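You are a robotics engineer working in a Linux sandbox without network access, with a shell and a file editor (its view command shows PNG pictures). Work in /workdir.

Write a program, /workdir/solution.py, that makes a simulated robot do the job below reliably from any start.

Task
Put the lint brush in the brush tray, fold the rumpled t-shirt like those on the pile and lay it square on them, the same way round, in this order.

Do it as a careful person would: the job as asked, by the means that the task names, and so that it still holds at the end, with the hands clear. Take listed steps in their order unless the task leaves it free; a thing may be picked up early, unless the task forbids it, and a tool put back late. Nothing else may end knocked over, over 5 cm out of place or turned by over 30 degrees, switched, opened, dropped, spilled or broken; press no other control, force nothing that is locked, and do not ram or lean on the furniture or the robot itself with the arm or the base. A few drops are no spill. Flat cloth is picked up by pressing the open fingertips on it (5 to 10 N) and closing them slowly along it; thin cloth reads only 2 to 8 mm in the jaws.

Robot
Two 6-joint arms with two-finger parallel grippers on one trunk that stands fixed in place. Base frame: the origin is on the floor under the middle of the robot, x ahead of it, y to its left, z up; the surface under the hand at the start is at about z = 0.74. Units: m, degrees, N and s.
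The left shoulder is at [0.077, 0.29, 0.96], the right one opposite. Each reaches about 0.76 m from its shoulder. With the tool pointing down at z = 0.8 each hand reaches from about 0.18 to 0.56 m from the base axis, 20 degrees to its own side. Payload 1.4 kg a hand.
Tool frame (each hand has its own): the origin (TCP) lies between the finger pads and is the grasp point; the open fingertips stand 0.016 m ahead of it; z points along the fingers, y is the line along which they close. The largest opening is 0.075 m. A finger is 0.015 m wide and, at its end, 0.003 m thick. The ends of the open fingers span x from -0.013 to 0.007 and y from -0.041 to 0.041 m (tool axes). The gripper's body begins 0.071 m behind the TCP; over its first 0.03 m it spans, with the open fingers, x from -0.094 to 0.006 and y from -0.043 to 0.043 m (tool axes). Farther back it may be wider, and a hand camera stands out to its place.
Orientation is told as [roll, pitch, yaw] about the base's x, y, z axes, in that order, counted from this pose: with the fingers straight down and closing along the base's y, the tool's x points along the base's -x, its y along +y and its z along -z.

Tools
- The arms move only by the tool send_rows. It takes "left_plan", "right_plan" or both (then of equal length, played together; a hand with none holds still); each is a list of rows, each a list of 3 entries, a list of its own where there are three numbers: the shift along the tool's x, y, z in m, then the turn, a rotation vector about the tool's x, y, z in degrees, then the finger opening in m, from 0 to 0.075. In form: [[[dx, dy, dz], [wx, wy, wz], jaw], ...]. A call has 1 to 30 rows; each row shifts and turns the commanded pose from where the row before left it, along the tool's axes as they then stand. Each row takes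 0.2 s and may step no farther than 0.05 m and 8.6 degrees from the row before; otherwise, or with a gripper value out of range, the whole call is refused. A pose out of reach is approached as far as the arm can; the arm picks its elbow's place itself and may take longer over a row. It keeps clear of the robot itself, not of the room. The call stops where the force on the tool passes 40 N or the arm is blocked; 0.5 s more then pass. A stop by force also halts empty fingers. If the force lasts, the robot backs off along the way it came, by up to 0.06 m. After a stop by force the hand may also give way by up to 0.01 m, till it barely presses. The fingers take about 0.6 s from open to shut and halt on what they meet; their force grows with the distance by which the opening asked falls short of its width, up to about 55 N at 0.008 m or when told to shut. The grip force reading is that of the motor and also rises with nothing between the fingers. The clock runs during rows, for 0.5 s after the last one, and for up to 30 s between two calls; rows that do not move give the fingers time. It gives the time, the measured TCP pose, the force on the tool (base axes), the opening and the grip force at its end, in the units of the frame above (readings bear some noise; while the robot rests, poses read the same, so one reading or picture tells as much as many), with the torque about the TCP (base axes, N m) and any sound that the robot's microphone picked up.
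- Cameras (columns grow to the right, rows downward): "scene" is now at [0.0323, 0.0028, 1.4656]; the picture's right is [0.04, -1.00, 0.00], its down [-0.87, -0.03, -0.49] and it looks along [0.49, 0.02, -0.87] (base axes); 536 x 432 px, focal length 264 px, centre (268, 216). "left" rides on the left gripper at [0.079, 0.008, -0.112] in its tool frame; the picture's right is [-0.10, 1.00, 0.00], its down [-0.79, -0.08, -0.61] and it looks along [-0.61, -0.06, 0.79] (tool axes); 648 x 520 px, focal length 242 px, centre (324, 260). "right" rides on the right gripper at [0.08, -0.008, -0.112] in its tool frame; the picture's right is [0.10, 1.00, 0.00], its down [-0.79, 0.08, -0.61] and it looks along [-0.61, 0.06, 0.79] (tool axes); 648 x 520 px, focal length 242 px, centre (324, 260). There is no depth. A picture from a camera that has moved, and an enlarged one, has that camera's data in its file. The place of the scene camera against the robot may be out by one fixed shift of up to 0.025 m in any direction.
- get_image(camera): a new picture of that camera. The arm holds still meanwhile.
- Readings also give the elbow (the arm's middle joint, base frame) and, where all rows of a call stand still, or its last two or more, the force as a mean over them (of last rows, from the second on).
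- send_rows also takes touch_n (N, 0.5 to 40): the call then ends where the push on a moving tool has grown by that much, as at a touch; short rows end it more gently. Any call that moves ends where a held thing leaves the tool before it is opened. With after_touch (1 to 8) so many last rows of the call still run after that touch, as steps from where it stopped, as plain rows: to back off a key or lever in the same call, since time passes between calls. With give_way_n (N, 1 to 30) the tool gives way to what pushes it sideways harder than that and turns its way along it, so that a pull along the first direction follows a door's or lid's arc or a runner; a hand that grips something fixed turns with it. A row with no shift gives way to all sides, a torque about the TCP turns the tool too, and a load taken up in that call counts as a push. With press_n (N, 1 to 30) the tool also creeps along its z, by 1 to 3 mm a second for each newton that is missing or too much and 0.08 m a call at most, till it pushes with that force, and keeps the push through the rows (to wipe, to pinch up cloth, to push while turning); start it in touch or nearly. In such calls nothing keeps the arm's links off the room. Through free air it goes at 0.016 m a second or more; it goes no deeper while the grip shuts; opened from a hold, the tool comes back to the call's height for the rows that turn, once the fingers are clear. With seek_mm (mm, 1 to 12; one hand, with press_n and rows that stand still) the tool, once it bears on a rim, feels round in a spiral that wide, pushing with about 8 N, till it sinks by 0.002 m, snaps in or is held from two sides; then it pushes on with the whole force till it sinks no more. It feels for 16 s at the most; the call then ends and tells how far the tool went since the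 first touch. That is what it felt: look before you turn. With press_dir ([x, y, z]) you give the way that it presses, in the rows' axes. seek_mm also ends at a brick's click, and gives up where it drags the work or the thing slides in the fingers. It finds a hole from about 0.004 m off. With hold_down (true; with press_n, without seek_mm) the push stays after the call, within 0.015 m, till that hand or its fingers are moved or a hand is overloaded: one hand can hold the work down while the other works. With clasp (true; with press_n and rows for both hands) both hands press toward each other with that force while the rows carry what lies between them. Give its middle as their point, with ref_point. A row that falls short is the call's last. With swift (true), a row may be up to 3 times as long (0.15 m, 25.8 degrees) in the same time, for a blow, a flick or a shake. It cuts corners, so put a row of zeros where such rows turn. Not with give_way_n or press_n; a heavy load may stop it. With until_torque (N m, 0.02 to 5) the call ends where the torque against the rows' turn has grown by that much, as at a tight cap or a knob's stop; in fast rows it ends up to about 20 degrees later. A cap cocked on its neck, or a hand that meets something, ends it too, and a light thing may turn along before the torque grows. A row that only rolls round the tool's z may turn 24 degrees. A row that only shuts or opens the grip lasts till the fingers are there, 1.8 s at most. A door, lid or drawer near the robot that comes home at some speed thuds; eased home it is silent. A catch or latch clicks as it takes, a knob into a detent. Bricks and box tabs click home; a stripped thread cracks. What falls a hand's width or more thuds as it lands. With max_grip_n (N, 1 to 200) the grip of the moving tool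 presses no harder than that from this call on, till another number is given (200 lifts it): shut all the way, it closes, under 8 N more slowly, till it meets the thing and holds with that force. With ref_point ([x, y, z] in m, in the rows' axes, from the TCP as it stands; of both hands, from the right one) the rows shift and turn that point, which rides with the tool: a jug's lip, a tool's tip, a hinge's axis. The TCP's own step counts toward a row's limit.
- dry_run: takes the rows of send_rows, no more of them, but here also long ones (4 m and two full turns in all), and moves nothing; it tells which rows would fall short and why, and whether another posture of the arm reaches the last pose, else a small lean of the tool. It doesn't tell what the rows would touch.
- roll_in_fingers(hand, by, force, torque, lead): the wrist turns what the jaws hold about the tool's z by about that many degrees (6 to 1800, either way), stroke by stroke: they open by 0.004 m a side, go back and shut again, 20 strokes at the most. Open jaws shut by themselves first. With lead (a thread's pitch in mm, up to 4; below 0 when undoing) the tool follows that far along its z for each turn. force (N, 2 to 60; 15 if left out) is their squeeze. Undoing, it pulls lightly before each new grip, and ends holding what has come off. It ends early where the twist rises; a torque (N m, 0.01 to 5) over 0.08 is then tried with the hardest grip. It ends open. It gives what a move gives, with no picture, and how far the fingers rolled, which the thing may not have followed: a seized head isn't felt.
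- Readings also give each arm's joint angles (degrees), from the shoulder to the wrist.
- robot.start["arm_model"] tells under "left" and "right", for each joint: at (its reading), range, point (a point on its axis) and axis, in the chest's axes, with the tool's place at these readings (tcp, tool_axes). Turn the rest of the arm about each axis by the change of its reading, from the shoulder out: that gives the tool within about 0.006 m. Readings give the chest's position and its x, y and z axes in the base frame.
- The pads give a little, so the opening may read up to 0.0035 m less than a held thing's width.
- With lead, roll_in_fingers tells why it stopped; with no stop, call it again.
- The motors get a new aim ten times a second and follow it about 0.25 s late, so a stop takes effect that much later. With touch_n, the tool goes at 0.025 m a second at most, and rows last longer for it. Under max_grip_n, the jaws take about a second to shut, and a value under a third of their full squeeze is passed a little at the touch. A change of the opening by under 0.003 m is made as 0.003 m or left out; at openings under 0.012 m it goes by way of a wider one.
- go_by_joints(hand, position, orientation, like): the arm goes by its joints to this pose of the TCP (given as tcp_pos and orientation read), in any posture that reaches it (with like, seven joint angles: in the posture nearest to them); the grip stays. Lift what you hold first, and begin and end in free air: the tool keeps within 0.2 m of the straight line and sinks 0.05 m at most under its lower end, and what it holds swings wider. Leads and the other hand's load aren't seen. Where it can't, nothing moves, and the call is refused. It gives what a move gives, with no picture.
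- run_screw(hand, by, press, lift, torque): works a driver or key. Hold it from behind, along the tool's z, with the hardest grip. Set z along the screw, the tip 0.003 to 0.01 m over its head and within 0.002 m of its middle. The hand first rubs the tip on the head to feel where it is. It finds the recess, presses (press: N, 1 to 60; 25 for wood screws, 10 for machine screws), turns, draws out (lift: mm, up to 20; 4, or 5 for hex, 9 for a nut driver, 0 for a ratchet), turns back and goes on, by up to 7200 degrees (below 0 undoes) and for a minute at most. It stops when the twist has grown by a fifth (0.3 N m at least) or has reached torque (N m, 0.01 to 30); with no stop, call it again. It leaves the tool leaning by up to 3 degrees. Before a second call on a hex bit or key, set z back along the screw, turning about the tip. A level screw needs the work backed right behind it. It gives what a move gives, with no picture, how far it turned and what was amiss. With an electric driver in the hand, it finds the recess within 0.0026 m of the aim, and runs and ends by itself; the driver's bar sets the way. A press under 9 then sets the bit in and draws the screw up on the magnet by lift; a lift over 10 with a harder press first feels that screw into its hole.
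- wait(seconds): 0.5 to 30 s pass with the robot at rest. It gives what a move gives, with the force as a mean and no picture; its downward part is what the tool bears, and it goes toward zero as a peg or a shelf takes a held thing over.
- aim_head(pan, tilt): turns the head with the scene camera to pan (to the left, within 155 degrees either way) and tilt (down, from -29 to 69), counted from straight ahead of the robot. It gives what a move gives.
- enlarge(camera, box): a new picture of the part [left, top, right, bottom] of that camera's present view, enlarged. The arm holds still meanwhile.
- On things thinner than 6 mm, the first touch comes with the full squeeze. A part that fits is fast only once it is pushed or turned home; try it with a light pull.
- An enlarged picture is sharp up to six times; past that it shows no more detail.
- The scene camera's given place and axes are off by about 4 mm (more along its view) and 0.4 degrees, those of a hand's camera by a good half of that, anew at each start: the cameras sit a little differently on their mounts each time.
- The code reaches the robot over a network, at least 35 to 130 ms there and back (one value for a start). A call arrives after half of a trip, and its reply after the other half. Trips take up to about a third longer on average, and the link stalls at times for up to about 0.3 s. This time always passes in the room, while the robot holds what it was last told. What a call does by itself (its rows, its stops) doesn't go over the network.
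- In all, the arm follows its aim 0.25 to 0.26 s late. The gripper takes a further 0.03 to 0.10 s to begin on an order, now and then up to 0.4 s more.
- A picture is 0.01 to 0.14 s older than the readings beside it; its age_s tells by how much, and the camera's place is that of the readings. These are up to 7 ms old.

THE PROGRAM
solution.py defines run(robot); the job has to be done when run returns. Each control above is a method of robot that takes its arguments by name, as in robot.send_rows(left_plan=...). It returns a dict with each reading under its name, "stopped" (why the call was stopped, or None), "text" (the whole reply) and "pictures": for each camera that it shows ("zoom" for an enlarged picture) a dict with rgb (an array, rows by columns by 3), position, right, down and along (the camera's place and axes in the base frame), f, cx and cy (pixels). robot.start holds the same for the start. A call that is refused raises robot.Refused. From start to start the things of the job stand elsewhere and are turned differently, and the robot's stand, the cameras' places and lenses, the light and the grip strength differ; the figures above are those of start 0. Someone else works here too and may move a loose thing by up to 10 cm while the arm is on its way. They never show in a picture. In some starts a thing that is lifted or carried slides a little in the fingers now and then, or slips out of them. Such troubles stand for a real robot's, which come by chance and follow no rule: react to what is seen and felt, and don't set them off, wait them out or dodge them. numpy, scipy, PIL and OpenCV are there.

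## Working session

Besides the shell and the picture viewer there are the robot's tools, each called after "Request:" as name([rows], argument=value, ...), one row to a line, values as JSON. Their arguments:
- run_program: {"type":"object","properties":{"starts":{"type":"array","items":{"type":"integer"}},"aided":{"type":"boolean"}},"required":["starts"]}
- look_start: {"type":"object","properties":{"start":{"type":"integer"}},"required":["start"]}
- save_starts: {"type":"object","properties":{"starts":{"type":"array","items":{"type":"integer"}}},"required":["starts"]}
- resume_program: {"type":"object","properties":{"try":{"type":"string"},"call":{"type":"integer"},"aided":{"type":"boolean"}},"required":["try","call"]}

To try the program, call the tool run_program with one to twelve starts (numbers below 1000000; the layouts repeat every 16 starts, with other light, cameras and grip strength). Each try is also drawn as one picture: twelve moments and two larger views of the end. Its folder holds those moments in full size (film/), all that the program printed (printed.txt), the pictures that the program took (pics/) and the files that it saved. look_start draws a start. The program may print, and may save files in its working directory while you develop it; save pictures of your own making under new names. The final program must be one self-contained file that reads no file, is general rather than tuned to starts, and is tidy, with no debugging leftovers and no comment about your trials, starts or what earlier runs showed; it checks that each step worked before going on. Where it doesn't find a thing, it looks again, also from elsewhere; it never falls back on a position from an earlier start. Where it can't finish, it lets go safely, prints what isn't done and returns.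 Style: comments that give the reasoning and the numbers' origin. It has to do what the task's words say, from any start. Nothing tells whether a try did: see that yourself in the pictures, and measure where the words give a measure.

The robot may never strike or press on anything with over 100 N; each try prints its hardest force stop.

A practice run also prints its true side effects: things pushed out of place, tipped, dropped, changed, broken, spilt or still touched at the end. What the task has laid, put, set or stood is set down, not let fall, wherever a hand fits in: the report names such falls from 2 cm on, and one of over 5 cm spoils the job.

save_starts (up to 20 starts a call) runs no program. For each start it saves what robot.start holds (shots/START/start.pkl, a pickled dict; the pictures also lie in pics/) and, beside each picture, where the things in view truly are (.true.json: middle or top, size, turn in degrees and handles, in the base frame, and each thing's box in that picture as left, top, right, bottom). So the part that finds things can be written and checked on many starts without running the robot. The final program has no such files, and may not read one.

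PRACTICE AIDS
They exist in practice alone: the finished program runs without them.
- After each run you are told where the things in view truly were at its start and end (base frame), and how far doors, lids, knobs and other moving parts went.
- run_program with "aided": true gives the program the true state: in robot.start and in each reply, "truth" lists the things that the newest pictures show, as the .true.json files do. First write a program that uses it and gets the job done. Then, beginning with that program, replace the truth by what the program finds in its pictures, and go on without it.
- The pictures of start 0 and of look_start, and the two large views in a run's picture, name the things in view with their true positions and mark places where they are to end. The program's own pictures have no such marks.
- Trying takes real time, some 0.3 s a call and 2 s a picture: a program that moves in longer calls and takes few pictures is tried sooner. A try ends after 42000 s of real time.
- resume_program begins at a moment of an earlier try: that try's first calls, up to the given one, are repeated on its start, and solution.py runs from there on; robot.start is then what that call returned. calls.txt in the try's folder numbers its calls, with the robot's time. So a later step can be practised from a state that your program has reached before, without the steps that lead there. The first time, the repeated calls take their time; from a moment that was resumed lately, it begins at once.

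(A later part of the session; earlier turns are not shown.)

```bash
cd /workdir; ls; ls dev runs; wc -l dev/*.py solution.py; cat solution.py; cat dev/core.py
```

```text
dev
pics
runs
shots
solution.py
start0
view
dev:
__pycache__
base.py
brush.py
cloth.py
core.py
dbg.py
fake.py
kin.py
mont.py
motion.py
old
shape.py
stage.py
t1.py
top.py
v.py

runs:
002_start0
003_start0
004_start0
005_start0
005_start1
005_start2
005_start3
005_start4
005_start5
005_start6
005_start7
006_start0
006_start4
006_start5
007_start0
007_start1
007_start2
007_start3
007_start4
007_start5
008_start0
008_start1
008_start2
008_start3
008_start4
008_start5
009_start0
009_start1
009_start2
009_start3
009_start4
009_start5
010_start0
010_start1
010_start2
010_start3
010_start4
010_start5
011_start2
012_start2
013_start22
013_start38
013_start54
013_start6
013_start70
013_start86
014_start2
015_start22
015_start38
015_start54
015_start6
015_start70
015_start86
   79 dev/base.py
   49 dev/brush.py
   99 dev/cloth.py
  227 dev/core.py
   33 dev/dbg.py
   29 dev/fake.py
   46 dev/kin.py
   17 dev/mont.py
  147 dev/motion.py
  118 dev/shape.py
   16 dev/stage.py
   18 dev/t1.py
   23 dev/top.py
   10 dev/v.py
   10 solution.py
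  921 total
import sys;sys.path.insert(0,'/workdir/dev')
from cloth import *
import dbg
def run(robot):
    n=dbg.which(robot)%6;robot=dbg.Spy(robot);b=Body(robot);b.face_table();b.park()
    stow_brush(b);dbg.state(b,'brush')
    pile=Pile(b.look());b.pile=pile
    spread(b,pile,from_tip=[.2,.2,.2,.215,.215,.18][n],hem_in=[.105,.105,.06,.105,.06,.105][n]);dbg.state(b,'flat')
    turn_over(b,pile,out=[.7,.72,.66][n%3],mid=[.62,.58][n//3]);dbg.state(b,'down')
    b.look()
import cv2
import numpy as np
from scipy.spatial.transform import Rotation

HANDS = ("left", "right")
TABLE = 0.74
TIP = 0.016
DOWN = np.diag([-1.0, 1.0, -1.0])
UP = np.array([0.0, 0.0, 1.0])


class Trouble(Exception):
    pass


def unit(v):
    v = np.asarray(v, float)
    return v / np.linalg.norm(v)


def heading(deg):
    return np.array([np.cos(np.radians(deg)), np.sin(np.radians(deg))])


def bearing(v):
    return float(np.degrees(np.arctan2(v[1], v[0])))


def wrap(deg, period=360.0):
    return (deg + period / 2) % period - period / 2


def at(xy, z):
    return np.array([xy[0], xy[1], z], float)


def spin(rotvec):
    return cv2.Rodrigues(np.asarray(rotvec, float))[0]


def tilt(lean, toward):
    """The turn that swings downward fingers by so many degrees toward a bearing."""
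    dx, dy = heading(toward)
    return spin(np.radians(lean) * np.array([dy, -dx, 0.0]))


def attitude(yaw, lean=0.0, toward=0.0):
    """Fingers down, turned by yaw, then leaned so that they point toward a bearing."""
    return tilt(lean, toward) @ spin(np.radians(yaw) * UP) @ DOWN


class Reach:
    """Closed-form joint angles of one arm, with its sizes taken from the robot's arm model."""

    def __init__(self, model, chest):
        point = np.array(model["point"]) + chest
        axes = np.array(model["tool_axes"]).T
        self.base = point[0, :2]
        self.shoulder = np.array([np.linalg.norm(point[1, :2] - self.base), point[1, 2]])
        self.upper = np.linalg.norm(point[3] - point[1])
        self.fore = np.linalg.norm(point[4] - point[3])
        wrist = point[6] + axes[:, 2] * ((point[5] - point[6]) @ axes[:, 2])
        self.neck = np.linalg.norm(wrist - point[4])
        self.tool = axes.T @ (np.array(model["tcp"]) + chest - wrist)
        self.limit = np.array(model["range"])[4:]
        self.bend0 = model["at"][4] - wrap(self._slope(point[4] - point[3]) - self._slope(wrist - point[4], point[4] - point[3]))

    @staticmethod
    def _slope(v, outward=None):
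        outward = unit((v if outward is None else outward)[:2])
        return bearing([v[:2] @ outward, v[2]])

    def solve(self, p, R):
        """Stretch left in the arm (m) and the three wrist angles."""
        wrist = p - R @ self.tool
        out = at(unit(wrist[:2] - self.base), 0)
        side = np.cross(UP, out)
        z = R[:, 2]
        u = unit([z @ out, z[2]])
        v = np.array([np.linalg.norm(wrist[:2] - self.base), wrist[2]]) - self.neck * u - self.shoulder
        d = np.linalg.norm(v)
        cos = (d * d + self.fore ** 2 - self.upper ** 2) / (2 * d * self.fore)
        fore = bearing(v) - np.degrees(np.arccos(np.clip(cos, -1, 1)))
        bend = wrap(fore - bearing(u) + self.bend0)
        swing = 90 + np.degrees(np.arcsin(np.clip(z @ side, -1, 1)))
        axis5 = -u[1] * out + u[0] * UP
        roll = np.degrees(np.arctan2(axis5 @ R[:, 1], -axis5 @ R[:, 0]))
        return self.upper + self.fore - d, np.array([bend, swing, roll]), d

    def slack(self, tip, R):
        """Stretch left in the arm with the fingertips at this pose; below zero it is out of reach."""
        slack, q, d = self.solve(tip - TIP * R[:, 2], R)
        inside = d > 0.13 and np.all(q > self.limit[:, 0] + 4) and np.all(q < self.limit[:, 1] - 4)
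        return slack if inside else -1.0

    def toward(self, p):
        return bearing(p[:2] - self.base)

    def leaned(self, tip, R, lean):
        return tilt(lean, self.toward(tip)) @ R

    def lean(self, tip, R):
        """Least outward lean that reaches the pose with stretch to spare, else the best one."""
        spare = np.clip(0.012 + 0.3 * (tip[2] - 0.82), 0.012, 0.045)
        best = -1.0, 0
        for lean in range(0, 121, 3):
            slack = self.slack(tip, self.leaned(tip, R, lean))
            if slack >= spare:
                return lean
            if slack > best[0] + 0.001:
                best = slack, lean
        return best[1]


def project(pic, points):
    d = np.asarray(points, float) - pic["position"]
    depth = d @ pic["along"]
    return np.stack([pic["cx"] + pic["f"] * (d @ pic["right"]) / depth,
                     pic["cy"] + pic["f"] * (d @ pic["down"]) / depth], -1)


class Plan:
    """The scene picture redrawn as seen from straight above, for things at height z."""
    CELL = 0.002

    def __init__(self, pic, z, area):
        self.pic, self.z = pic, z
        x0, x1, y0, y1 = area
        self.origin = np.array([x1, y1])
        rows, cols = np.mgrid[:round((x1 - x0) / self.CELL), :round((y1 - y0) / self.CELL)]
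        self.xy = self.origin - self.CELL * np.stack([rows, cols], -1)
        uv = project(pic, np.dstack([self.xy, np.full(rows.shape, z)])).astype(np.float32) - 0.5
        h, w = pic["rgb"].shape[:2]
        self.seen = (uv[..., 0] >= 0) & (uv[..., 0] <= w - 1) & (uv[..., 1] >= 0) & (uv[..., 1] <= h - 1)
        self.rgb = cv2.remap(np.ascontiguousarray(pic["rgb"]), uv[..., 0], uv[..., 1], cv2.INTER_LINEAR)
        rgb = cv2.GaussianBlur(self.rgb.astype(np.float32), (0, 0), 0.8) + 4
        grey = rgb.mean(-1)
        table = np.median(rgb[self.seen & (grey >= np.percentile(grey[self.seen], 70))], axis=0)
        r, g, b = np.moveaxis(np.log(rgb / table), -1, 0)
        self.light = np.exp((r + g + b) / 3)
        self.blueness = b - r
        self.redness = r - (g + b) / 2
        self.blue = self.seen & (b - r > 0.28) & (b - g > 0.03)
        self.red = self.seen & (self.redness > 0.55)

    def cell(self, xy):
        return (self.origin - np.asarray(xy)[..., :2]) / self.CELL

    def lift(self, xy, z):
        """Where a point drawn at xy really is if it lies at height z."""
        eye = np.asarray(self.pic["position"])
        return eye[:2] + (np.asarray(xy) - eye[:2]) * (eye[2] - z) / (eye[2] - self.z)


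def disc(radius):
    n = 2 * round(radius / Plan.CELL) + 1
    return cv2.getStructuringElement(cv2.MORPH_ELLIPSE, (n, n))


def opened(mask, radius):
    return cv2.morphologyEx(mask.astype(np.uint8), cv2.MORPH_OPEN, disc(radius)) > 0


def closed(mask, radius):
    return cv2.morphologyEx(mask.astype(np.uint8), cv2.MORPH_CLOSE, disc(radius)) > 0


def grown(mask, radius):
    return cv2.dilate(mask.astype(np.uint8), disc(radius)) > 0


def blobs(mask, least):
    n, labels, stats, _ = cv2.connectedComponentsWithStats(mask.astype(np.uint8))
    order = np.argsort(-stats[1:, cv2.CC_STAT_AREA]) + 1
    return [labels == i for i in order if stats[i, cv2.CC_STAT_AREA] * Plan.CELL ** 2 >= least]


def filled(mask):
    contours, _ = cv2.findContours(mask.astype(np.uint8), cv2.RETR_EXTERNAL, cv2.CHAIN_APPROX_NONE)
    return cv2.drawContours(np.zeros(mask.shape, np.uint8), contours, -1, 1, -1) > 0


def box_of(points):
    """Middle, bearing of the long side, length and width of the tightest rectangle."""
    middle, (a, b), angle = cv2.minAreaRect((points * 1000).astype(np.float32))
    if a < b:
        a, b, angle = b, a, angle + 90
    return np.array(middle) / 1000, wrap(angle, 180), a / 1000, b / 1000


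BRUSH_TOP = 0.025
BRUSH_LENGTH = 0.185
PAD_TO_MIDDLE = 0.044


def find_brush(plan):
    """Middle of the brush and the bearing from its handle to its head."""
    for pad in blobs(opened(plan.red, 0.004), 0.0008):
        centre, yaw, length, width = box_of(plan.xy[pad])
        if not (0.05 < length < 0.13 and width < 0.07):
            continue
        centre = plan.lift(centre, TABLE + BRUSH_TOP)
        dark = plan.seen & (plan.light < 0.42) & ~plan.blue & ~plan.red
        rel = plan.lift(plan.xy[dark], TABLE + BRUSH_TOP / 2) - centre
        far = np.linalg.norm(rel, axis=1)
        rel = rel[(far > 0.07) & (far < 0.14) & (np.abs(rel @ heading(yaw + 90)) < 0.03)]
        if len(rel) < 80:
            continue
        sides = rel @ heading(yaw) > 0
        yaw = bearing(-np.mean(rel[sides if sides.mean() > 0.5 else ~sides], axis=0))
        return centre - PAD_TO_MIDDLE * heading(yaw), yaw
    return None


TRAY_RIM = 0.024


def find_tray(plan):
    """Middle, bearing, length and width of the shallow grey tray."""
    around = cv2.GaussianBlur(cv2.dilate(cv2.medianBlur(plan.light, 5), np.ones((71, 71), np.uint8)), (0, 0), 10)
    dull = plan.seen & (plan.light < 0.72 * around) & ~grown(plan.blue, 0.004)
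    for blob in blobs(opened(filled(closed(dull, 0.004)), 0.012), 0.015):
        middle, yaw, length, width = box_of(plan.lift(plan.xy[blob], TABLE + TRAY_RIM / 2))
        full = blob.sum() * Plan.CELL ** 2 / (length * width)
        if 0.2 < length < 0.34 and 0.08 < width < 0.18 and full > 0.8 and abs(np.median(plan.redness[blob])) < 0.4:
            return middle, yaw, length, width
    return None
```

```bash
cd /workdir; cat dev/motion.py dev/brush.py
```

```text
from core import *

OPEN = 0.075
WORK = (0.18, 0.94, -0.66, 0.49)


class Body:
    """The robot, moved by fingertip poses in the base frame."""

    def __init__(self, robot):
        self.robot = robot
        self.now = robot.start
        self.reach = {h: Reach(robot.start["arm_model"][h], robot.start["chest position"]) for h in HANDS}
        self.aim = {h: self.pose(h) for h in HANDS}
        self.jaw = {h: min(OPEN, self.width(h)) for h in HANDS}
        self.offset = {h: np.zeros(2) for h in HANDS}

    def pose(self, hand):
        R = Rotation.from_euler("xyz", self.now[hand + "_orientation"], degrees=True).as_matrix() @ DOWN
        return np.array(self.now[hand + "_tcp_pos"]) + TIP * R[:, 2], R

    def width(self, hand):
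        return self.now[hand + "_width"]

    def play(self, tracks, **options):
        count = len(next(iter(tracks.values())))
        for first in range(0, count, 30):
            plans = {}
            for hand, track in tracks.items():
                p, R = self.aim[hand]
                rows = []
                for p2, R2, jaw in track[first:first + 30]:
                    shift = R.T @ (p2 - p - TIP * (R2[:, 2] - R[:, 2]))
                    turn = Rotation.from_matrix(R.T @ R2).as_rotvec(degrees=True)
                    rows.append([shift.tolist(), turn.tolist(), float(np.clip(jaw, 0, OPEN))])
                    p, R = p2, R2
                plans[hand + "_plan"] = rows
            self.now = self.robot.send_rows(**plans, **options)
            short = any("out of reach" in key for key in self.now)
            for hand, track in tracks.items():
                p, R, self.jaw[hand] = track[first:first + 30][-1]
                self.aim[hand] = self.pose(hand) if self.now["stopped"] or short else (p, R)
            if self.now["stopped"] or short:
                return False
        return True

    def tracks(self, ways, step):
        """Rows through each hand's waypoints (position, attitude, jaw; None keeps the value)."""
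        last = {h: (*self.aim[h], self.jaw[h]) for h in ways}
        tracks = {h: [] for h in ways}
        for k in range(len(next(iter(ways.values())))):
            goal = {h: [old if new is None else new for new, old in zip(ways[h][k], last[h])] for h in ways}
            spins = {h: Rotation.from_matrix(last[h][1].T @ goal[h][1]).as_rotvec() for h in ways}
            size = step[k] if isinstance(step, list) else step
            n = max(max(np.linalg.norm(goal[h][0] - last[h][0]) / size, np.degrees(np.linalg.norm(spins[h])) / 8.4) for h in ways)
            n = max(1, int(np.ceil(n - 1e-6)))
            for h in ways:
                p, R, jaw = last[h]
                tracks[h] += [(p + (goal[h][0] - p) * s, R @ spin(spins[h] * s), jaw + (goal[h][2] - jaw) * s)
                              for s in np.arange(1, n + 1) / n]
                last[h] = tracks[h][-1]
        return tracks

    def go(self, ways, step=0.045, rest=0, **options):
        """Move through waypoints, leaning the fingers outward wherever the reach asks for it."""
        tracks = self.tracks({h: way if isinstance(way, list) else [way] for h, way in ways.items()}, step)
        for h, track in tracks.items():
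            reach = self.reach[h]
            leans = np.array([reach.lean(p, R) for p, R, _ in track])
            rows = np.arange(len(track))
            leans = (leans - 5 * np.abs(rows[:, None] - rows)).max(1)
            tracks[h] = [(p, reach.leaned(p, R, lean), jaw) for (p, R, jaw), lean in zip(track, leans)]
        return self.play({h: track + track[-1:] * rest for h, track in self.tracks(tracks, 0.047).items()}, **options)

    def must(self, ways, **how):
        if not self.go(ways, **how):
            raise Trouble(self.now["stopped"] or "a pose was out of reach")

    def settle(self, goals, within=0.003, tries=3):
        """The soft joints stop short of the aim; shift the aim by what is missing."""
        for _ in range(tries):
            miss = {h: goal - self.pose(h)[0] for h, goal in goals.items()}
            miss = {h: m for h, m in miss.items() if np.abs(m).max() >= within}
            if not miss or not self.play({h: [(self.aim[h][0] + np.clip(0.8 * m, -0.015, 0.015), self.aim[h][1], self.jaw[h])] for h, m in miss.items()}):
                break

    def jaws(self, hands, openings, **options):
        return self.play({h: [(*self.aim[h], jaw) for jaw in openings] for h in hands}, **options)

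    def park(self, hands=HANDS):
        homes = {"left": (np.array([0.2, 0.33, 1.005]), attitude(0, 15), OPEN),
                 "right": (np.array([0.18, -0.48, 0.985]), attitude(-50, 10, -50), OPEN)}
        self.go({h: [(homes[h][0] + [0.1, 0, -0.02], *homes[h][1:]), homes[h]] for h in hands})

    def face_table(self):
        self.now = self.robot.aim_head(pan=-3, tilt=57)
        self.view = self.robot.get_image(camera="scene")["pictures"]["scene"]

    def look(self, area=WORK):
        """Plan of the table from an enlarged scene picture that just covers it."""
        corners = [(x, y, TABLE) for x in area[:2] for y in area[2:]]
        uv = project(self.view, corners)
        h, w = self.view["rgb"].shape[:2]
        box = np.r_[np.clip(uv.min(0) - 4, 0, [w, h]), np.clip(uv.max(0) + 4, 0, [w, h])]
        pic = self.robot.enlarge(camera="scene", box=[int(v) for v in box])["pictures"]["zoom"]
        return Plan(dict(pic, position=pic["position"] + np.array([0.004, 0.001, -0.013])), TABLE + 0.005, area)

    def glance(self, hand, xy, z=TABLE + 0.005, size=0.12):
        pic = self.robot.get_image(camera=hand)["pictures"][hand]
        return Plan(pic, z, (xy[0] - size, xy[0] + size, xy[1] - size, xy[1] + size))

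    def hover(self, grips, z=TABLE + 0.045):
        """Bring the hands over their spots, well clear of the platform that the arms stand on."""
        ways = {}
        for h, (xy, R, opening) in grips.items():
            p = self.aim[h][0]
            ways[h] = [(np.array([max(p[0], 0.3), p[1], p[2]]), None, opening),
                       (np.array([max(xy[0] - 0.02, 0.27), xy[1], z + 0.08]), R, None), (at(xy, z), R, None)]
        self.must(ways)

    def pinch(self, spots, surface=TABLE, force=6):
        """Press the hovering, open fingertips on the cloth and close them. Returns the hands that got nothing."""
        above = {}
        for h, xy in spots.items():
            R = self.aim[h][1]
            above[h] = at(xy - 0.025 * R[:2, 2], surface + 0.022 + abs(R[2, 1]) * self.jaw[h] / 2)
        self.play(self.tracks({h: [(above[h] + self.aim[h][0] - self.pose(h)[0], None, None)] for h in spots}, 0.03))
        self.settle(above, tries=2)
        self.play(self.tracks({h: [(self.aim[h][0] - 0.024 * UP, None, None)] for h in spots}, 0.013))
        down = unit(sum(-self.aim[h][1][2] for h in spots))
        shut = [0, 0, 0, 0, 0.3, 0.55, 0.8, 1, 1, 1]
        self.play({h: [(self.aim[h][0] - 0.0002 * (i + 1) * UP, self.aim[h][1], 0 if s == 1 else self.jaw[h] + s / 0.8 * (0.014 - self.jaw[h]))
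                       for i, s in enumerate(shut)] for h in spots}, press_n=force, press_dir=down.tolist(), max_grip_n=35)
        self.play(self.tracks({h: [(self.aim[h][0] + 0.07 * UP, None, 0)] for h in spots}, 0.035))
        for h in spots:
            p, R = self.aim[h]
            crept = R @ down
            self.aim[h] = p + crept * (self.pose(h)[0][2] + 0.003 - p[2]) / crept[2], R
        return [h for h in spots if self.width(h) < 0.001]

    def release(self, hands=HANDS, opening=0.025):
        ways = {}
        for h in hands:
            p, R = self.aim[h]
            away = unit(UP - R[:, 2])
            ways[h] = [(p + d * away, R, opening) for d in (0.0005, 0.001, 0.04, 0.09)]
        self.go(ways, step=[0.02, 0.02, 0.02, 0.045])
from motion import *

GRIP_BACK = 0.034


def grip_brush(body, hand, middle, yaw):
    tip = at(middle - GRIP_BACK * heading(yaw), TABLE + 0.003)
    R = attitude(yaw)
    R = body.reach[hand].leaned(tip, R, body.reach[hand].lean(tip + 0.04 * UP, R))
    tip = tip + 0.5 * 0.05 * abs(R[2, 1]) * UP
    body.go({hand: [(tip + 0.15 * UP, R, 0.06), (tip + 0.04 * UP, R, 0.06), (tip, R, 0.06)]}, step=[0.045, 0.04, 0.015])
    body.settle({hand: tip})
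    body.jaws([hand], [0, 0], max_grip_n=30)
    return tip, R


def stow_brush(body):
    plan = body.look()
    middle, yaw = find_brush(plan)
    tray = find_tray(plan)
    spot, R = grip_brush(body, "left", middle, yaw)
    relay, relay_yaw = np.array([0.305, 0.215]), -5.0
    goal = at(relay - GRIP_BACK * heading(relay_yaw), spot[2])
    R2 = spin(np.radians(relay_yaw - yaw) * UP) @ R
    body.go({"left": [(spot + 0.04 * UP, R, None), (goal + 0.04 * UP, R2, None), (goal, R2, None)]}, step=[0.02, 0.04, 0.012])
    body.jaws(["left"], [0.06])
    body.go({"left": [(goal + 0.1 * UP, R2, None), (np.array([0.3, 0.35, 1.025]), attitude(0, 20), OPEN)]})
    middle, yaw = find_brush(body.look())
    body.go({"right": (np.array([0.3, -0.1, 0.935]), attitude(20), None)})
    spot, R = grip_brush(body, "right", middle, yaw)
    centre, tray_yaw, _, _ = tray
    best = None
    for head in (tray_yaw, tray_yaw + 180, tray_yaw - 8, tray_yaw + 172):
        goal = at(centre - GRIP_BACK * heading(head) - [0.014, 0], TABLE + 0.03)
        out = head + 90 if heading(head + 90) @ (centre - body.reach["right"].base) > 0 else head - 90
        out += 0.5 * wrap(body.reach["right"].toward(centre) - out)
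        for lean in range(0, 56, 2):
            R2 = attitude(head, lean, out)
            if body.reach["right"].slack(goal + TIP * R2[:, 2] + 0.04 * UP, R2) > 0.013:
                if best is None or lean < best[0]:
                    best = lean, goal + TIP * R2[:, 2], R2, head
                break
    lean, goal, R2, head = best
    body.go({"right": [(spot + 0.1 * UP, R, None), (np.array([0.45, -0.1, 0.885]), attitude(wrap(head) / 2, 15, 20), None),
                       (goal + [-0.05, 0, 0.09], R2, None), (goal + 0.04 * UP, R2, None)]}, step=[0.025, 0.045, 0.045, 0.03])
    body.go({"right": (goal - 0.005 * UP, R2, None)}, step=0.01)
    body.jaws(["right"], [0.045], max_grip_n=200)
    body.go({"right": [(goal - 0.05 * R2[:, 2] + 0.02 * UP, R2, None), (goal - 0.12 * R2[:, 2] + 0.05 * UP, R2, None)]}, step=[0.02, 0.045])
    body.park()
```

```bash
cd /workdir; cat dev/shape.py dev/cloth.py; cat dev/dbg.py dev/fake.py dev/stage.py dev/v.py
```

```text
from brush import *

PILE_TOP = TABLE + 0.04


def outline(plan, mask):
    contours, _ = cv2.findContours(mask.astype(np.uint8), cv2.RETR_EXTERNAL, cv2.CHAIN_APPROX_NONE)
    c = max(contours, key=len)[:, 0]
    return plan.xy[c[:, 1], c[:, 0]]


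def find_pile(plan):
    parts = blobs(opened(filled(plan.blue), 0.008), 0.04)
    def fullness(blob):
        _, _, a, b = box_of(plan.xy[blob])
        return blob.sum() * Plan.CELL ** 2 / (a * b)
    return max(parts, key=fullness)


def shirt_mask(plan, pile):
    return filled(blobs(opened(closed(plan.blue, 0.002) & ~grown(pile, 0.006), 0.004), 0.02)[0])


def find_collar(edge, toward):
    """The two collar points: ends of the hull's side that spans the neck hollow."""
    hull = np.sort(cv2.convexHull(np.round(edge * 1000).astype(np.int32), returnPoints=False)[:, 0])
    centre = edge.mean(0)
    best = None
    for i, j in zip(hull, np.roll(hull, -1)):
        a, b = edge[i], edge[j]
        span = np.linalg.norm(b - a)
        if not 0.12 < span < 0.21:
            continue
        out = unit([b[1] - a[1], a[0] - b[0]])
        out *= np.sign(out @ (a - centre))
        between = edge[i:j] if i < j else np.r_[edge[i:], edge[:j]]
        depth = ((a - between) @ out).max()
        if 0.008 < depth < 0.05 and out @ toward > 0.7 and (best is None or out @ toward > best[0]):
            best = out @ toward, a, b, out
    return best and best[1:]


def ends_of_line(plan, mask, point, direction):
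    s = np.arange(-0.8, 0.8, 0.001)
    pts = point + s[:, None] * direction
    rc = np.round(plan.cell(pts)).astype(int)
    ok = (rc >= 0).all(1) & (rc < mask.shape).all(1)
    inside = pts[ok][mask[rc[ok, 0], rc[ok, 1]]]
    return inside[0], inside[-1]


def fit_line(points):
    vx, vy, x, y = cv2.fitLine(points.astype(np.float32) * 1000, cv2.DIST_HUBER, 2, 0.01, 0.01)[:, 0]
    return np.array([x, y]) / 1000, np.array([vx, vy], float)


def walk(edge, start, end):
    """The outline from one of its points to another, the short way round."""
    n = len(edge)
    step = 1 if (end - start) % n < n / 2 else -1
    return edge[(start + step * np.arange((step * (end - start)) % n + 1)) % n]


def peaks(edge, reach=12):
    """How far each point of the outline stands out from the chord between its neighbours."""
    before, after = np.roll(edge, reach, 0), np.roll(edge, -reach, 0)
    chord = after - before
    normal = np.c_[chord[:, 1], -chord[:, 0]] / np.maximum(np.linalg.norm(chord, axis=1), 1e-6)[:, None]
    normal *= np.sign(np.sum(normal * (edge - edge.mean(0))))
    return np.sum((edge - before) * normal, 1)


def far_side(edge):
    tip, corner = (int(np.argmax(edge @ d)) for d in ([1, 0.5], [1, -1]))
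    side = walk(edge, corner, tip)
    seam = side[np.linalg.norm(side - side[0], axis=1) < 0.33][10:]
    point, axis = fit_line(seam)
    axis *= np.sign(axis[1])
    across = np.array([axis[1], -axis[0]])
    inward, up = ((edge - side[0]) @ np.c_[-across, axis]).T
    score = np.where((inward > 0.1) & (inward < 0.26) & (up > 0.5), peaks(edge) + 0.1 * up - 0.02 * inward, -1)
    k = int(np.argmax(score))
    top = walk(edge, k, tip)
    return dict(tip=edge[tip], corner=side[0], point=point, axis=axis, across=across, top=top, collar=edge[k], sharp=peaks(edge)[k],
                inward=inward[k], up=up[k], bent=np.abs((seam - point) @ across).max())



def sight(plan, near, pile, guess):
    """The shift that carries the scene camera's plan onto a hand camera's plan of the same cloth."""
    rgb = cv2.GaussianBlur(near.rgb.astype(np.float32), (0, 0), 0.8) + 4
    colour, grey = np.log(rgb[..., 2] / rgb[..., 0]), rgb.mean(-1)
    cloth = colour > np.mean(np.percentile(colour[near.seen], [4, 96]))
    finger = ~cloth & (grey < 0.42 * np.percentile(grey[near.seen & ~cloth], 90))
    middle = near.xy.mean((0, 1))
    weight = np.exp(-0.5 * np.sum((near.xy - middle) ** 2, -1) / 0.06 ** 2) * ~grown(opened(finger, 0.002) | ~near.seen, 0.004)
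    for z in (TABLE, PILE_TOP):
        weight *= ~pile.covers(near.lift(near.xy, z) - guess, 0.012)
    n = 20
    row, col = np.round(plan.cell(near.origin - guess)).astype(int)
    pad = 200
    known = np.pad(plan.blue, pad)[pad + row - n:pad + row + cloth.shape[0] + n, pad + col - n:pad + col + cloth.shape[1] + n]
    wrong = cv2.matchTemplate(known.astype(np.float32), (weight * (1 - 2 * cloth)).astype(np.float32), cv2.TM_CCORR) + np.sum(weight * cloth)
    shifts = near.origin - plan.origin + Plan.CELL * (np.moveaxis(np.mgrid[-n:n + 1, -n:n + 1], 0, -1) + [row, col])
    cost = wrong * Plan.CELL ** 2 + 0.4 * np.sum((shifts - guess) ** 2, -1)
    best = np.unravel_index(np.argmin(cost), cost.shape)
    return shifts[best], wrong[best] / weight.sum()


class Pile:
    def __init__(self, plan):
        self.mask = find_pile(plan)
        self.edge = plan.lift(outline(plan, self.mask), PILE_TOP - 0.008)
        self.middle, self.yaw, self.length, self.width = box_of(self.edge)

    def covers(self, xy, margin=0.0):
        rel = xy - self.middle
        return (np.abs(rel @ heading(self.yaw)) < self.length / 2 + margin) & (np.abs(rel @ heading(self.yaw + 90)) < self.width / 2 + margin)
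from shape import *

LENGTH, BODY, HALF = 0.68, 0.5, 0.143


def take(body, plan, pile, grips, surface=TABLE, force=6):
    """grips: hand -> (xy, attitude, opening). Each hand checks its spot with its own camera, then pinches."""
    todo = list(grips)
    for attempt in range(3):
        over = {h: (grips[h][0] + body.offset[h], *grips[h][1:]) for h in todo}
        if attempt:
            body.must({h: (at(xy, surface + 0.045), R, opening) for h, (xy, R, opening) in over.items()})
        else:
            body.hover(over, surface + 0.045)
        spots = {}
        for h in todo:
            shift, wrong = sight(plan, body.glance(h, over[h][0]), pile, body.offset[h])
            body.robot.log('sight', h, grips[h][0].round(3), shift.round(3), round(wrong, 3))
            if not attempt and wrong < 0.08:
                body.offset[h] = shift
            spots[h] = grips[h][0] + shift
        todo = body.pinch(spots, surface, force + 2 * attempt)
        if not todo:
            return
    raise Trouble("the fingers got no cloth")


class Line:
    """The shirt held along y between both hands, as on a clothes line."""
    R = {"left": attitude(-90, 20, 90), "right": attitude(90)}

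    def __init__(self, body, span, left=0.41):
        self.body, self.span, self.left = body, span, left

    def move(self, path, step=0.04, rest=0, **how):
        ways = {h: [] for h in HANDS}
        for x, z, *skew in path:
            for h, y, dx in (("left", self.left, 0), ("right", self.left - self.span, sum(skew))):
                ways[h].append((np.array([x - dx, y, z]), tilt(np.clip(220 * (z - 0.95), 0, 75), 0) @ self.R[h], None))
        self.last = path[-1]
        self.body.must(ways, step=step, rest=rest, **how)

    def measured(self):
        return self.body.pose("left")[0][1] - self.body.pose("right")[0][1]

    def tighten(self, lag):
        """Draw the hands apart till the cloth holds them back by this much."""
        for _ in range(5):
            behind = self.span - self.measured()
            self.body.robot.log('span', round(self.span, 3), round(behind, 3))
            if behind > 0.03:
                break
            self.span += max(0.02, 0.035 - behind)
            self.move([self.last], step=0.02, rest=1)
        self.span += lag - (self.span - self.measured())


def lay(body, line, lag=0.03, near=0.22, out=0.7, mid=0.62, top=1.32):
    line.move([(0.52, top)], rest=1)
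    line.tighten(lag)
    body.robot.get_image(camera="scene")
    line.move([(0.5, top + 0.01), (out, top - 0.02, 0.03), (mid, 1.13), (near + 0.09, 0.85), (near, 0.785), (near, 0.752)], step=[0.02, 0.047, 0.047, 0.04, 0.03, 0.02])
    line.span = line.measured() + 0.01
    line.move([line.last])
    body.release()
    body.park()


def spread(body, pile, from_tip=0.2, inset=0.022, hem_in=0.105, **how):
    plan = body.look()
    mask = shirt_mask(plan, pile.mask)
    edge = outline(plan, mask)
    corner = edge[np.argmax(edge @ [-1, 1])]
    tip = edge[np.argmax(edge @ [0.6, 1])]
    hem = ends_of_line(plan, mask, corner - [0, hem_in], np.array([1.0, 0]))[0] + [0.016, 0]
    shoulder = ends_of_line(plan, mask, tip - [0, from_tip], np.array([1.0, 0]))[1] - [inset, 0]
    take(body, plan, pile, {"left": (shoulder, attitude(-15), 0.035)}, force=5)
    body.must({"left": [(at(shoulder + [0.03, 0.02], 0.83), None, None), (np.array([0.58, 0.3, 0.87]), attitude(-70), None)]})
    take(body, plan, pile, {"right": (hem, attitude(90), 0.04)})
    line = Line(body, 0.52)
    line.move([(0.52, 0.98, 0.13)])
    line.span = 0.58
    lay(body, line, **how)


def turn_over(body, pile, inward=0.018, **how):
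    plan = body.look()
    mask = shirt_mask(plan, pile.mask)
    edge = outline(plan, mask)
    f = far_side(edge)
    axis, across = f["axis"], f["across"]
    hem, _ = ends_of_line(plan, mask, f["point"] - across * (BODY / 2 - HALF), axis)
    shoulder = f["top"][np.argmax((f["top"] - f["collar"]) @ across > 0.063)]
    pts = {"left": shoulder - inward * axis, "right": hem + inward * axis}
    body.robot.log('turn', f["collar"], *np.round([f["sharp"], f["inward"], f["up"], f["bent"], bearing(axis)], 3), hem, shoulder)
    take(body, plan, pile, {h: (pts[h], Line.R[h], 0.035) for h in HANDS})
    line = Line(body, np.linalg.norm(pts["left"] - pts["right"]) + 0.01)
    line.move([(0.5, 0.93)])
    lay(body, line, **how)
import sys,time,pickle,json,numpy as np
class Spy:
    """logs every call to log.txt"""
    def __init__(s,robot):
        s._r=robot;s.Refused=robot.Refused;s.start=dict(robot.start);s.n=0;s.t0=time.time();s.truth=robot.start.get('truth')
        s.f=open('log.txt','w',buffering=1)
        if 'arm_model' not in s.start: s.start['arm_model']=pickle.load(open('/workdir/shots/0/start.pkl','rb'))['arm_model']
        s.body=None
    def log(s,*a): print(*a,file=s.f)
    def shirt(s):
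        for t in s.truth or []:
            if t['name']=='cleanroom t-shirt': return t
    def __getattr__(s,name):
        fn=getattr(s._r,name)
        def call(**kw):
            r=fn(**kw);s.n+=1
            if r.get('truth'): s.truth=r['truth']
            o={k:(len(v) if 'plan' in k else v) for k,v in kw.items()}
            s.log(f'#{s.n} {name} {o} t={r.get("clock")} real={time.time()-s.t0:.0f}',*(['STOP',r['stopped']] if r.get('stopped') else []),*[f'!!{k}: {v}' for k,v in r.items() if 'reach' in k or 'sound' in k or 'short' in k])
            if name=='send_rows':
                for h in('left','right'):
                    if h+'_plan' in kw: s.log('     ',h[0],r[h+'_tcp_pos'],r[h+'_orientation'],'F',r[h+'_wrist_force'],'w',r[h+'_width'],'g',r[h+'_gripper_force'])
            if name in('enlarge','get_image') and kw['camera']=='scene' and r.get('truth') and s.shirt():
                t=s.shirt();s.log('      shirt',t.get('own_corners'),'neck',t.get('neck'),'open',t.get('lies_open'),'top',t.get('top_z'),{k:v for k,v in t.items() if k not in('own_corners','neck','lies_open','top_z','corners','box','name','centre')})
            return r
        return call
def which(robot):
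    import os
    return int(os.getcwd().split('start')[-1].split('_')[0])
def state(body,tag):
    pickle.dump(dict(aim=body.aim,jaw=body.jaw,view=body.view,offset=body.offset,pile=getattr(body,"pile",None),n=body.robot.n),open(f'state_{tag}.pkl','wb'));body.robot.log('== state',tag,'after call',body.robot.n)
def restore(body,path):
    d=pickle.load(open(path,'rb'));body.aim=d['aim'];body.jaw=d['jaw'];body.view=d["view"];body.offset=d["offset"];body.pile=d["pile"]
"""dry run of the solution against saved pictures: checks code paths and reach"""
import sys,pickle,glob,numpy as np,os
from top import loadpic
from core import *
class Fake:
    Refused=RuntimeError
    def __init__(s,zooms):
        s.start=pickle.load(open('/workdir/shots/1/start.pkl','rb'));s.now=dict(s.start);s.now.pop('pictures');s.zooms=list(zooms);s.t=0
        s.reach={h:Reach(s.start['arm_model'][h],s.start['chest position']) for h in HANDS}
    def send_rows(s,**kw):
        r=dict(s.now)
        for h in HANDS:
            if h+'_plan' not in kw: continue
            p=np.array(r[h+'_tcp_pos']);R=Rotation.from_euler('xyz',r[h+'_orientation'],degrees=True).as_matrix()@DOWN
            for i,(d,w,j) in enumerate(kw[h+'_plan']):
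                k=3 if kw.get('swift') else 1
                assert np.linalg.norm(d)<=.05*k and np.linalg.norm(w)<=8.6*k,(d,w)
                p=p+R@d;R=R@spin(np.radians(w))
                sl,q,dd=s.reach[h].solve(p,R)
                if sl<.001 or dd<.1 or (np.abs(q-[0,90,0])>[87,87,117]).any(): print('UNREACH call',s.t,h,i,np.round(p,3),round(sl,3),np.round(q),round(dd,2))
            r[h+'_tcp_pos']=list(np.round(p,5));r[h+'_orientation']=list(Rotation.from_matrix(R@DOWN).as_euler('xyz',degrees=True));r[h+'_width']=max(j,.004);n=i+1
        s.t+=1;r['clock']=round(r['clock']+.2*n+.6,1);s.now=r;return r
    def aim_head(s,**k): return s.now
    def get_image(s,camera): return {'pictures':{camera:loadpic('/workdir/runs/007_start1/pics/003_scene.png') if camera=='scene' else s.start['pictures'][camera]}}
    def enlarge(s,**k): return {'pictures':{'zoom':loadpic(s.zooms.pop(0) if len(s.zooms)>1 else s.zooms[0])}}
if __name__=='__main__':
    os.makedirs('/tmp/f_start0',exist_ok=True);zs=[os.path.abspath(z) for z in sys.argv[1:]];os.chdir('/tmp/f_start0')
    import runpy
    runpy.run_path('/workdir/solution.py')['run'](Fake(zs))
"""stage.py run stage... : log lines of the named stages, compact"""
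import sys,re,glob
run=sys.argv[1];want=sys.argv[2].split(',');starts=sys.argv[3:]
for d in sorted(glob.glob(f'runs/{run}_start*')):
    if starts and d.split('start')[-1] not in starts: continue
    txt=open(d+'/log.txt').read();parts=re.split(r'== state (\w+).*\n',txt);print('=====',d)
    for body,name in zip(parts[::2],parts[1::2]+['rest']):
        if name not in want: continue
        out=[]
        for l in body.split('\n'):
            if re.match(r'#\d+ (get_image|enlarge)',l) or l.strip().startswith('shirt') or not l: continue
            l=re.sub(r"\{'(left|right)_plan': (\d+)(, 'right_plan': \d+)?",r'\2',l);l=re.sub(r" real=\d+|'press_dir': \[.*?\], |'|send_rows|\}| hand out of reach, approached as far as the arm can","",l)
            l=re.sub(r'(\.\d{3})\d+',r'\1',l);l=re.sub(r'\[([-\d]+)\.\d, ([-\d]+)\.\d, ([-\d]+)\.\d\]',r'[\1 \2 \3]',l).replace('0.','.').replace(',','')
            if l.startswith('  '): out[-1]+=' |'+l.strip()
            else: out.append(l)
        print('\n'.join(out))
"""v.py out cols res file... : top views for scene pictures"""
import sys,glob
from top import *
from mont import mont
fs=sys.argv[4:];ims=[]
for f in fs:
    p=loadpic(f)
    if 'zoom' in f or 'scene' in f: p['position']=p['position']+[.004,.001,-.013]
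    ims.append(top(p,res=float(sys.argv[3]),xr=(.14,.9),yr=(-.62,.52)))
mont(ims,sys.argv[1],int(sys.argv[2]),1,[f.replace('runs/','').replace('/pics','') for f in fs])
```

```bash
cd /workdir; ls runs/015_start6 runs/015_start6/pics runs/007_start1/pics; cat dev/top.py dev/mont.py; ls runs/*/pics/053*; ls runs/005_start1/pics
```

```text
runs/007_start1/pics:
000_left.json
000_left.png
000_right.json
000_right.png
000_scene.json
000_scene.png
003_scene.json
003_scene.png
004_zoom.json
004_zoom.png
012_zoom.json
012_zoom.png
019_right.json
019_right.png
021_right.json
021_right.png
023_right.json
023_right.png
027_zoom.json
027_zoom.png
030_left.json
030_left.png
038_right.json
038_right.png
045_scene.json
045_scene.png
052_zoom.json
052_zoom.png

runs/015_start6:
calls.txt
film
film.png
log.txt
pics
printed.txt
solution.py

runs/015_start6/pics:
000_left.json
000_left.png
000_right.json
000_right.png
000_scene.json
000_scene.png
002_scene.json
002_scene.png
004_zoom.json
004_zoom.png
007_left.json
007_left.png
012_left.json
012_left.png
017_zoom.json
017_zoom.png
import sys,json,cv2,numpy as np
def loadpic(f):
    p=json.load(open(f.replace('.png','.json')));p={k:np.array(v) if isinstance(v,list) else v for k,v in p.items()};p['rgb']=cv2.imread(f)[...,::-1];return p
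def proj(p,X):
    d=np.asarray(X)-p['position'];z=d@p['along']
    return np.stack([p['cx']+p['f']*(d@p['right'])/z,p['cy']+p['f']*(d@p['down'])/z],-1)
def ray(p,u,v,z=.74):
    d=p['along']+p['right']*(u-p['cx'])/p['f']+p['down']*(v-p['cy'])/p['f']
    return p['position']+d*(z-p['position'][2])/d[2]
def top(p,z=.745,res=.0015,xr=(.1,1.02),yr=(-.7,.6),grid=True,marks=()):
    xs=np.arange(xr[1],xr[0],-res);ys=np.arange(yr[1],yr[0],-res)
    X=np.stack(np.broadcast_arrays(xs[:,None],ys[None],z),-1);uv=proj(p,X).astype(np.float32)
    im=cv2.remap(np.ascontiguousarray(p['rgb'][...,::-1]),uv[...,0]-.5,uv[...,1]-.5,cv2.INTER_CUBIC)
    if grid:
        for x in np.arange(np.ceil(xr[0]*10),xr[1]*10)/10:
            v=int((xr[1]-x)/res);cv2.putText(im,f'{x:.1f}',(0,v+4),0,.35,(0,0,255),1)
            for y in np.arange(np.ceil(yr[0]*10),yr[1]*10)/10: cv2.circle(im,(int((yr[1]-y)/res),v),1,(0,0,255),-1)
        for y in np.arange(np.ceil(yr[0]*10),yr[1]*10)/10: cv2.putText(im,f'{y:.1f}',(int((yr[1]-y)/res)-10,im.shape[0]-4),0,.35,(0,0,255),1)
    for m in marks: cv2.drawMarker(im,(int((yr[1]-m[1])/res),int((xr[1]-m[0])/res)),(0,255,0),0,8)
    return im
if __name__=='__main__':
    from mont import mont
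    mont([top(loadpic(f),res=float(sys.argv[3])) for f in sys.argv[4:]],sys.argv[1],int(sys.argv[2]),1,[f[-30:] for f in sys.argv[4:]])
import sys,cv2,numpy as np
def mont(files,out,cols=4,scale=1.0,labels=None):
    ims=[]
    for i,f in enumerate(files):
        im=cv2.imread(f) if isinstance(f,str) else f.copy()
        if scale!=1: im=cv2.resize(im,None,fx=scale,fy=scale,interpolation=cv2.INTER_AREA if scale<1 else cv2.INTER_CUBIC)
        lab=labels[i] if labels else (f[-28:] if isinstance(f,str) else str(i))
        cv2.putText(im,str(lab),(3,14),0,0.45,(0,0,0),3);cv2.putText(im,str(lab),(3,14),0,0.45,(0,255,255),1)
        ims.append(im)
    h=max(i.shape[0] for i in ims);w=max(i.shape[1] for i in ims)
    rows=(len(ims)+cols-1)//cols
    M=np.zeros((rows*h,cols*w,3),np.uint8)
    for k,im in enumerate(ims):
        M[k//cols*h:k//cols*h+im.shape[0],k%cols*w:k%cols*w+im.shape[1]]=im
    cv2.imwrite(out,M)
if __name__=='__main__':
    mont(sys.argv[4:],sys.argv[1],int(sys.argv[2]),float(sys.argv[3]))
runs/008_start0/pics/053_left.json
runs/008_start0/pics/053_left.png
runs/008_start5/pics/053_right.json
runs/008_start5/pics/053_right.png
runs/010_start0/pics/053_right.json
runs/010_start0/pics/053_right.png
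runs/010_start1/pics/053_left.json
runs/010_start1/pics/053_left.png
runs/010_start2/pics/053_zoom.json
runs/010_start2/pics/053_zoom.png
runs/010_start3/pics/053_zoom.json
runs/010_start3/pics/053_zoom.png
runs/010_start5/pics/053_zoom.json
runs/010_start5/pics/053_zoom.png
000_left.json
000_left.png
000_right.json
000_right.png
000_scene.json
000_scene.png
003_scene.json
003_scene.png
004_zoom.json
004_zoom.png
005_zoom.json
005_zoom.png
006_zoom.json
006_zoom.png
008_left.json
008_left.png
009_right.json
009_right.png
010_zoom.json
010_zoom.png
013_zoom.json
013_zoom.png
```

View /workdir/start0/pics/000_scene.png

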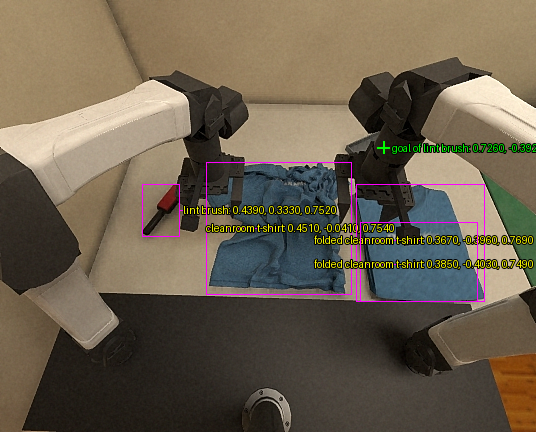

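```bash
cd /workdir; ls runs/010_start2/pics | grep -v json | tr '\n' ' '; P=runs/007_start1/pics; python3 dev/fake.py $P/004_zoom.png $P/012_zoom.png $P/027_zoom.png $P/027_zoom.png runs/010_start2/pics/053_zoom.png | head -20; grep -n "turn\|sight\|enlarge" /tmp/f_start0/log.txt; python3 dev/v.py view/a.png 2 0.002 $P/027_zoom.png runs/010_start2/pics/053_zoom.png runs/010_start3/pics/053_zoom.png runs/010_start5/pics/053_zoom.png
```

```text
000_left.png 000_right.png 000_scene.png 003_scene.png 004_zoom.png 005_zoom.png 014_zoom.png 030_zoom.png 047_scene.png 053_zoom.png 056_left.png 057_right.png 073_scene.png 081_zoom.png 6:#4 enlarge {'camera': 'scene', 'box': [58, 116, 525, 343]} t=None real=0
17:#10 enlarge {'camera': 'scene', 'box': [58, 116, 525, 343]} t=None real=0
36:#19 enlarge {'camera': 'scene', 'box': [58, 116, 525, 343]} t=None real=0
37:#20 enlarge {'camera': 'scene', 'box': [58, 116, 525, 343]} t=None real=0
41:sight left [0.612 0.046] [-0.022  0.002] 0.024
55:sight right [0.233 0.061] [-0.005 -0.007] 0.006
107:#47 enlarge {'camera': 'scene', 'box': [58, 116, 525, 343]} t=None real=0
108:turn [0.43  0.376] 0.017 0.177 0.523 0.004 83.463 [ 0.44833477 -0.15653264] [0.492 0.356]
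113:sight left [0.49  0.338] [-0.004  0.042] 0.31
115:sight right [ 0.45  -0.139] [ 0.001 -0.042] 0.043
171:#68 enlarge {'camera': 'scene', 'box': [58, 116, 525, 343]} t=None real=1
```

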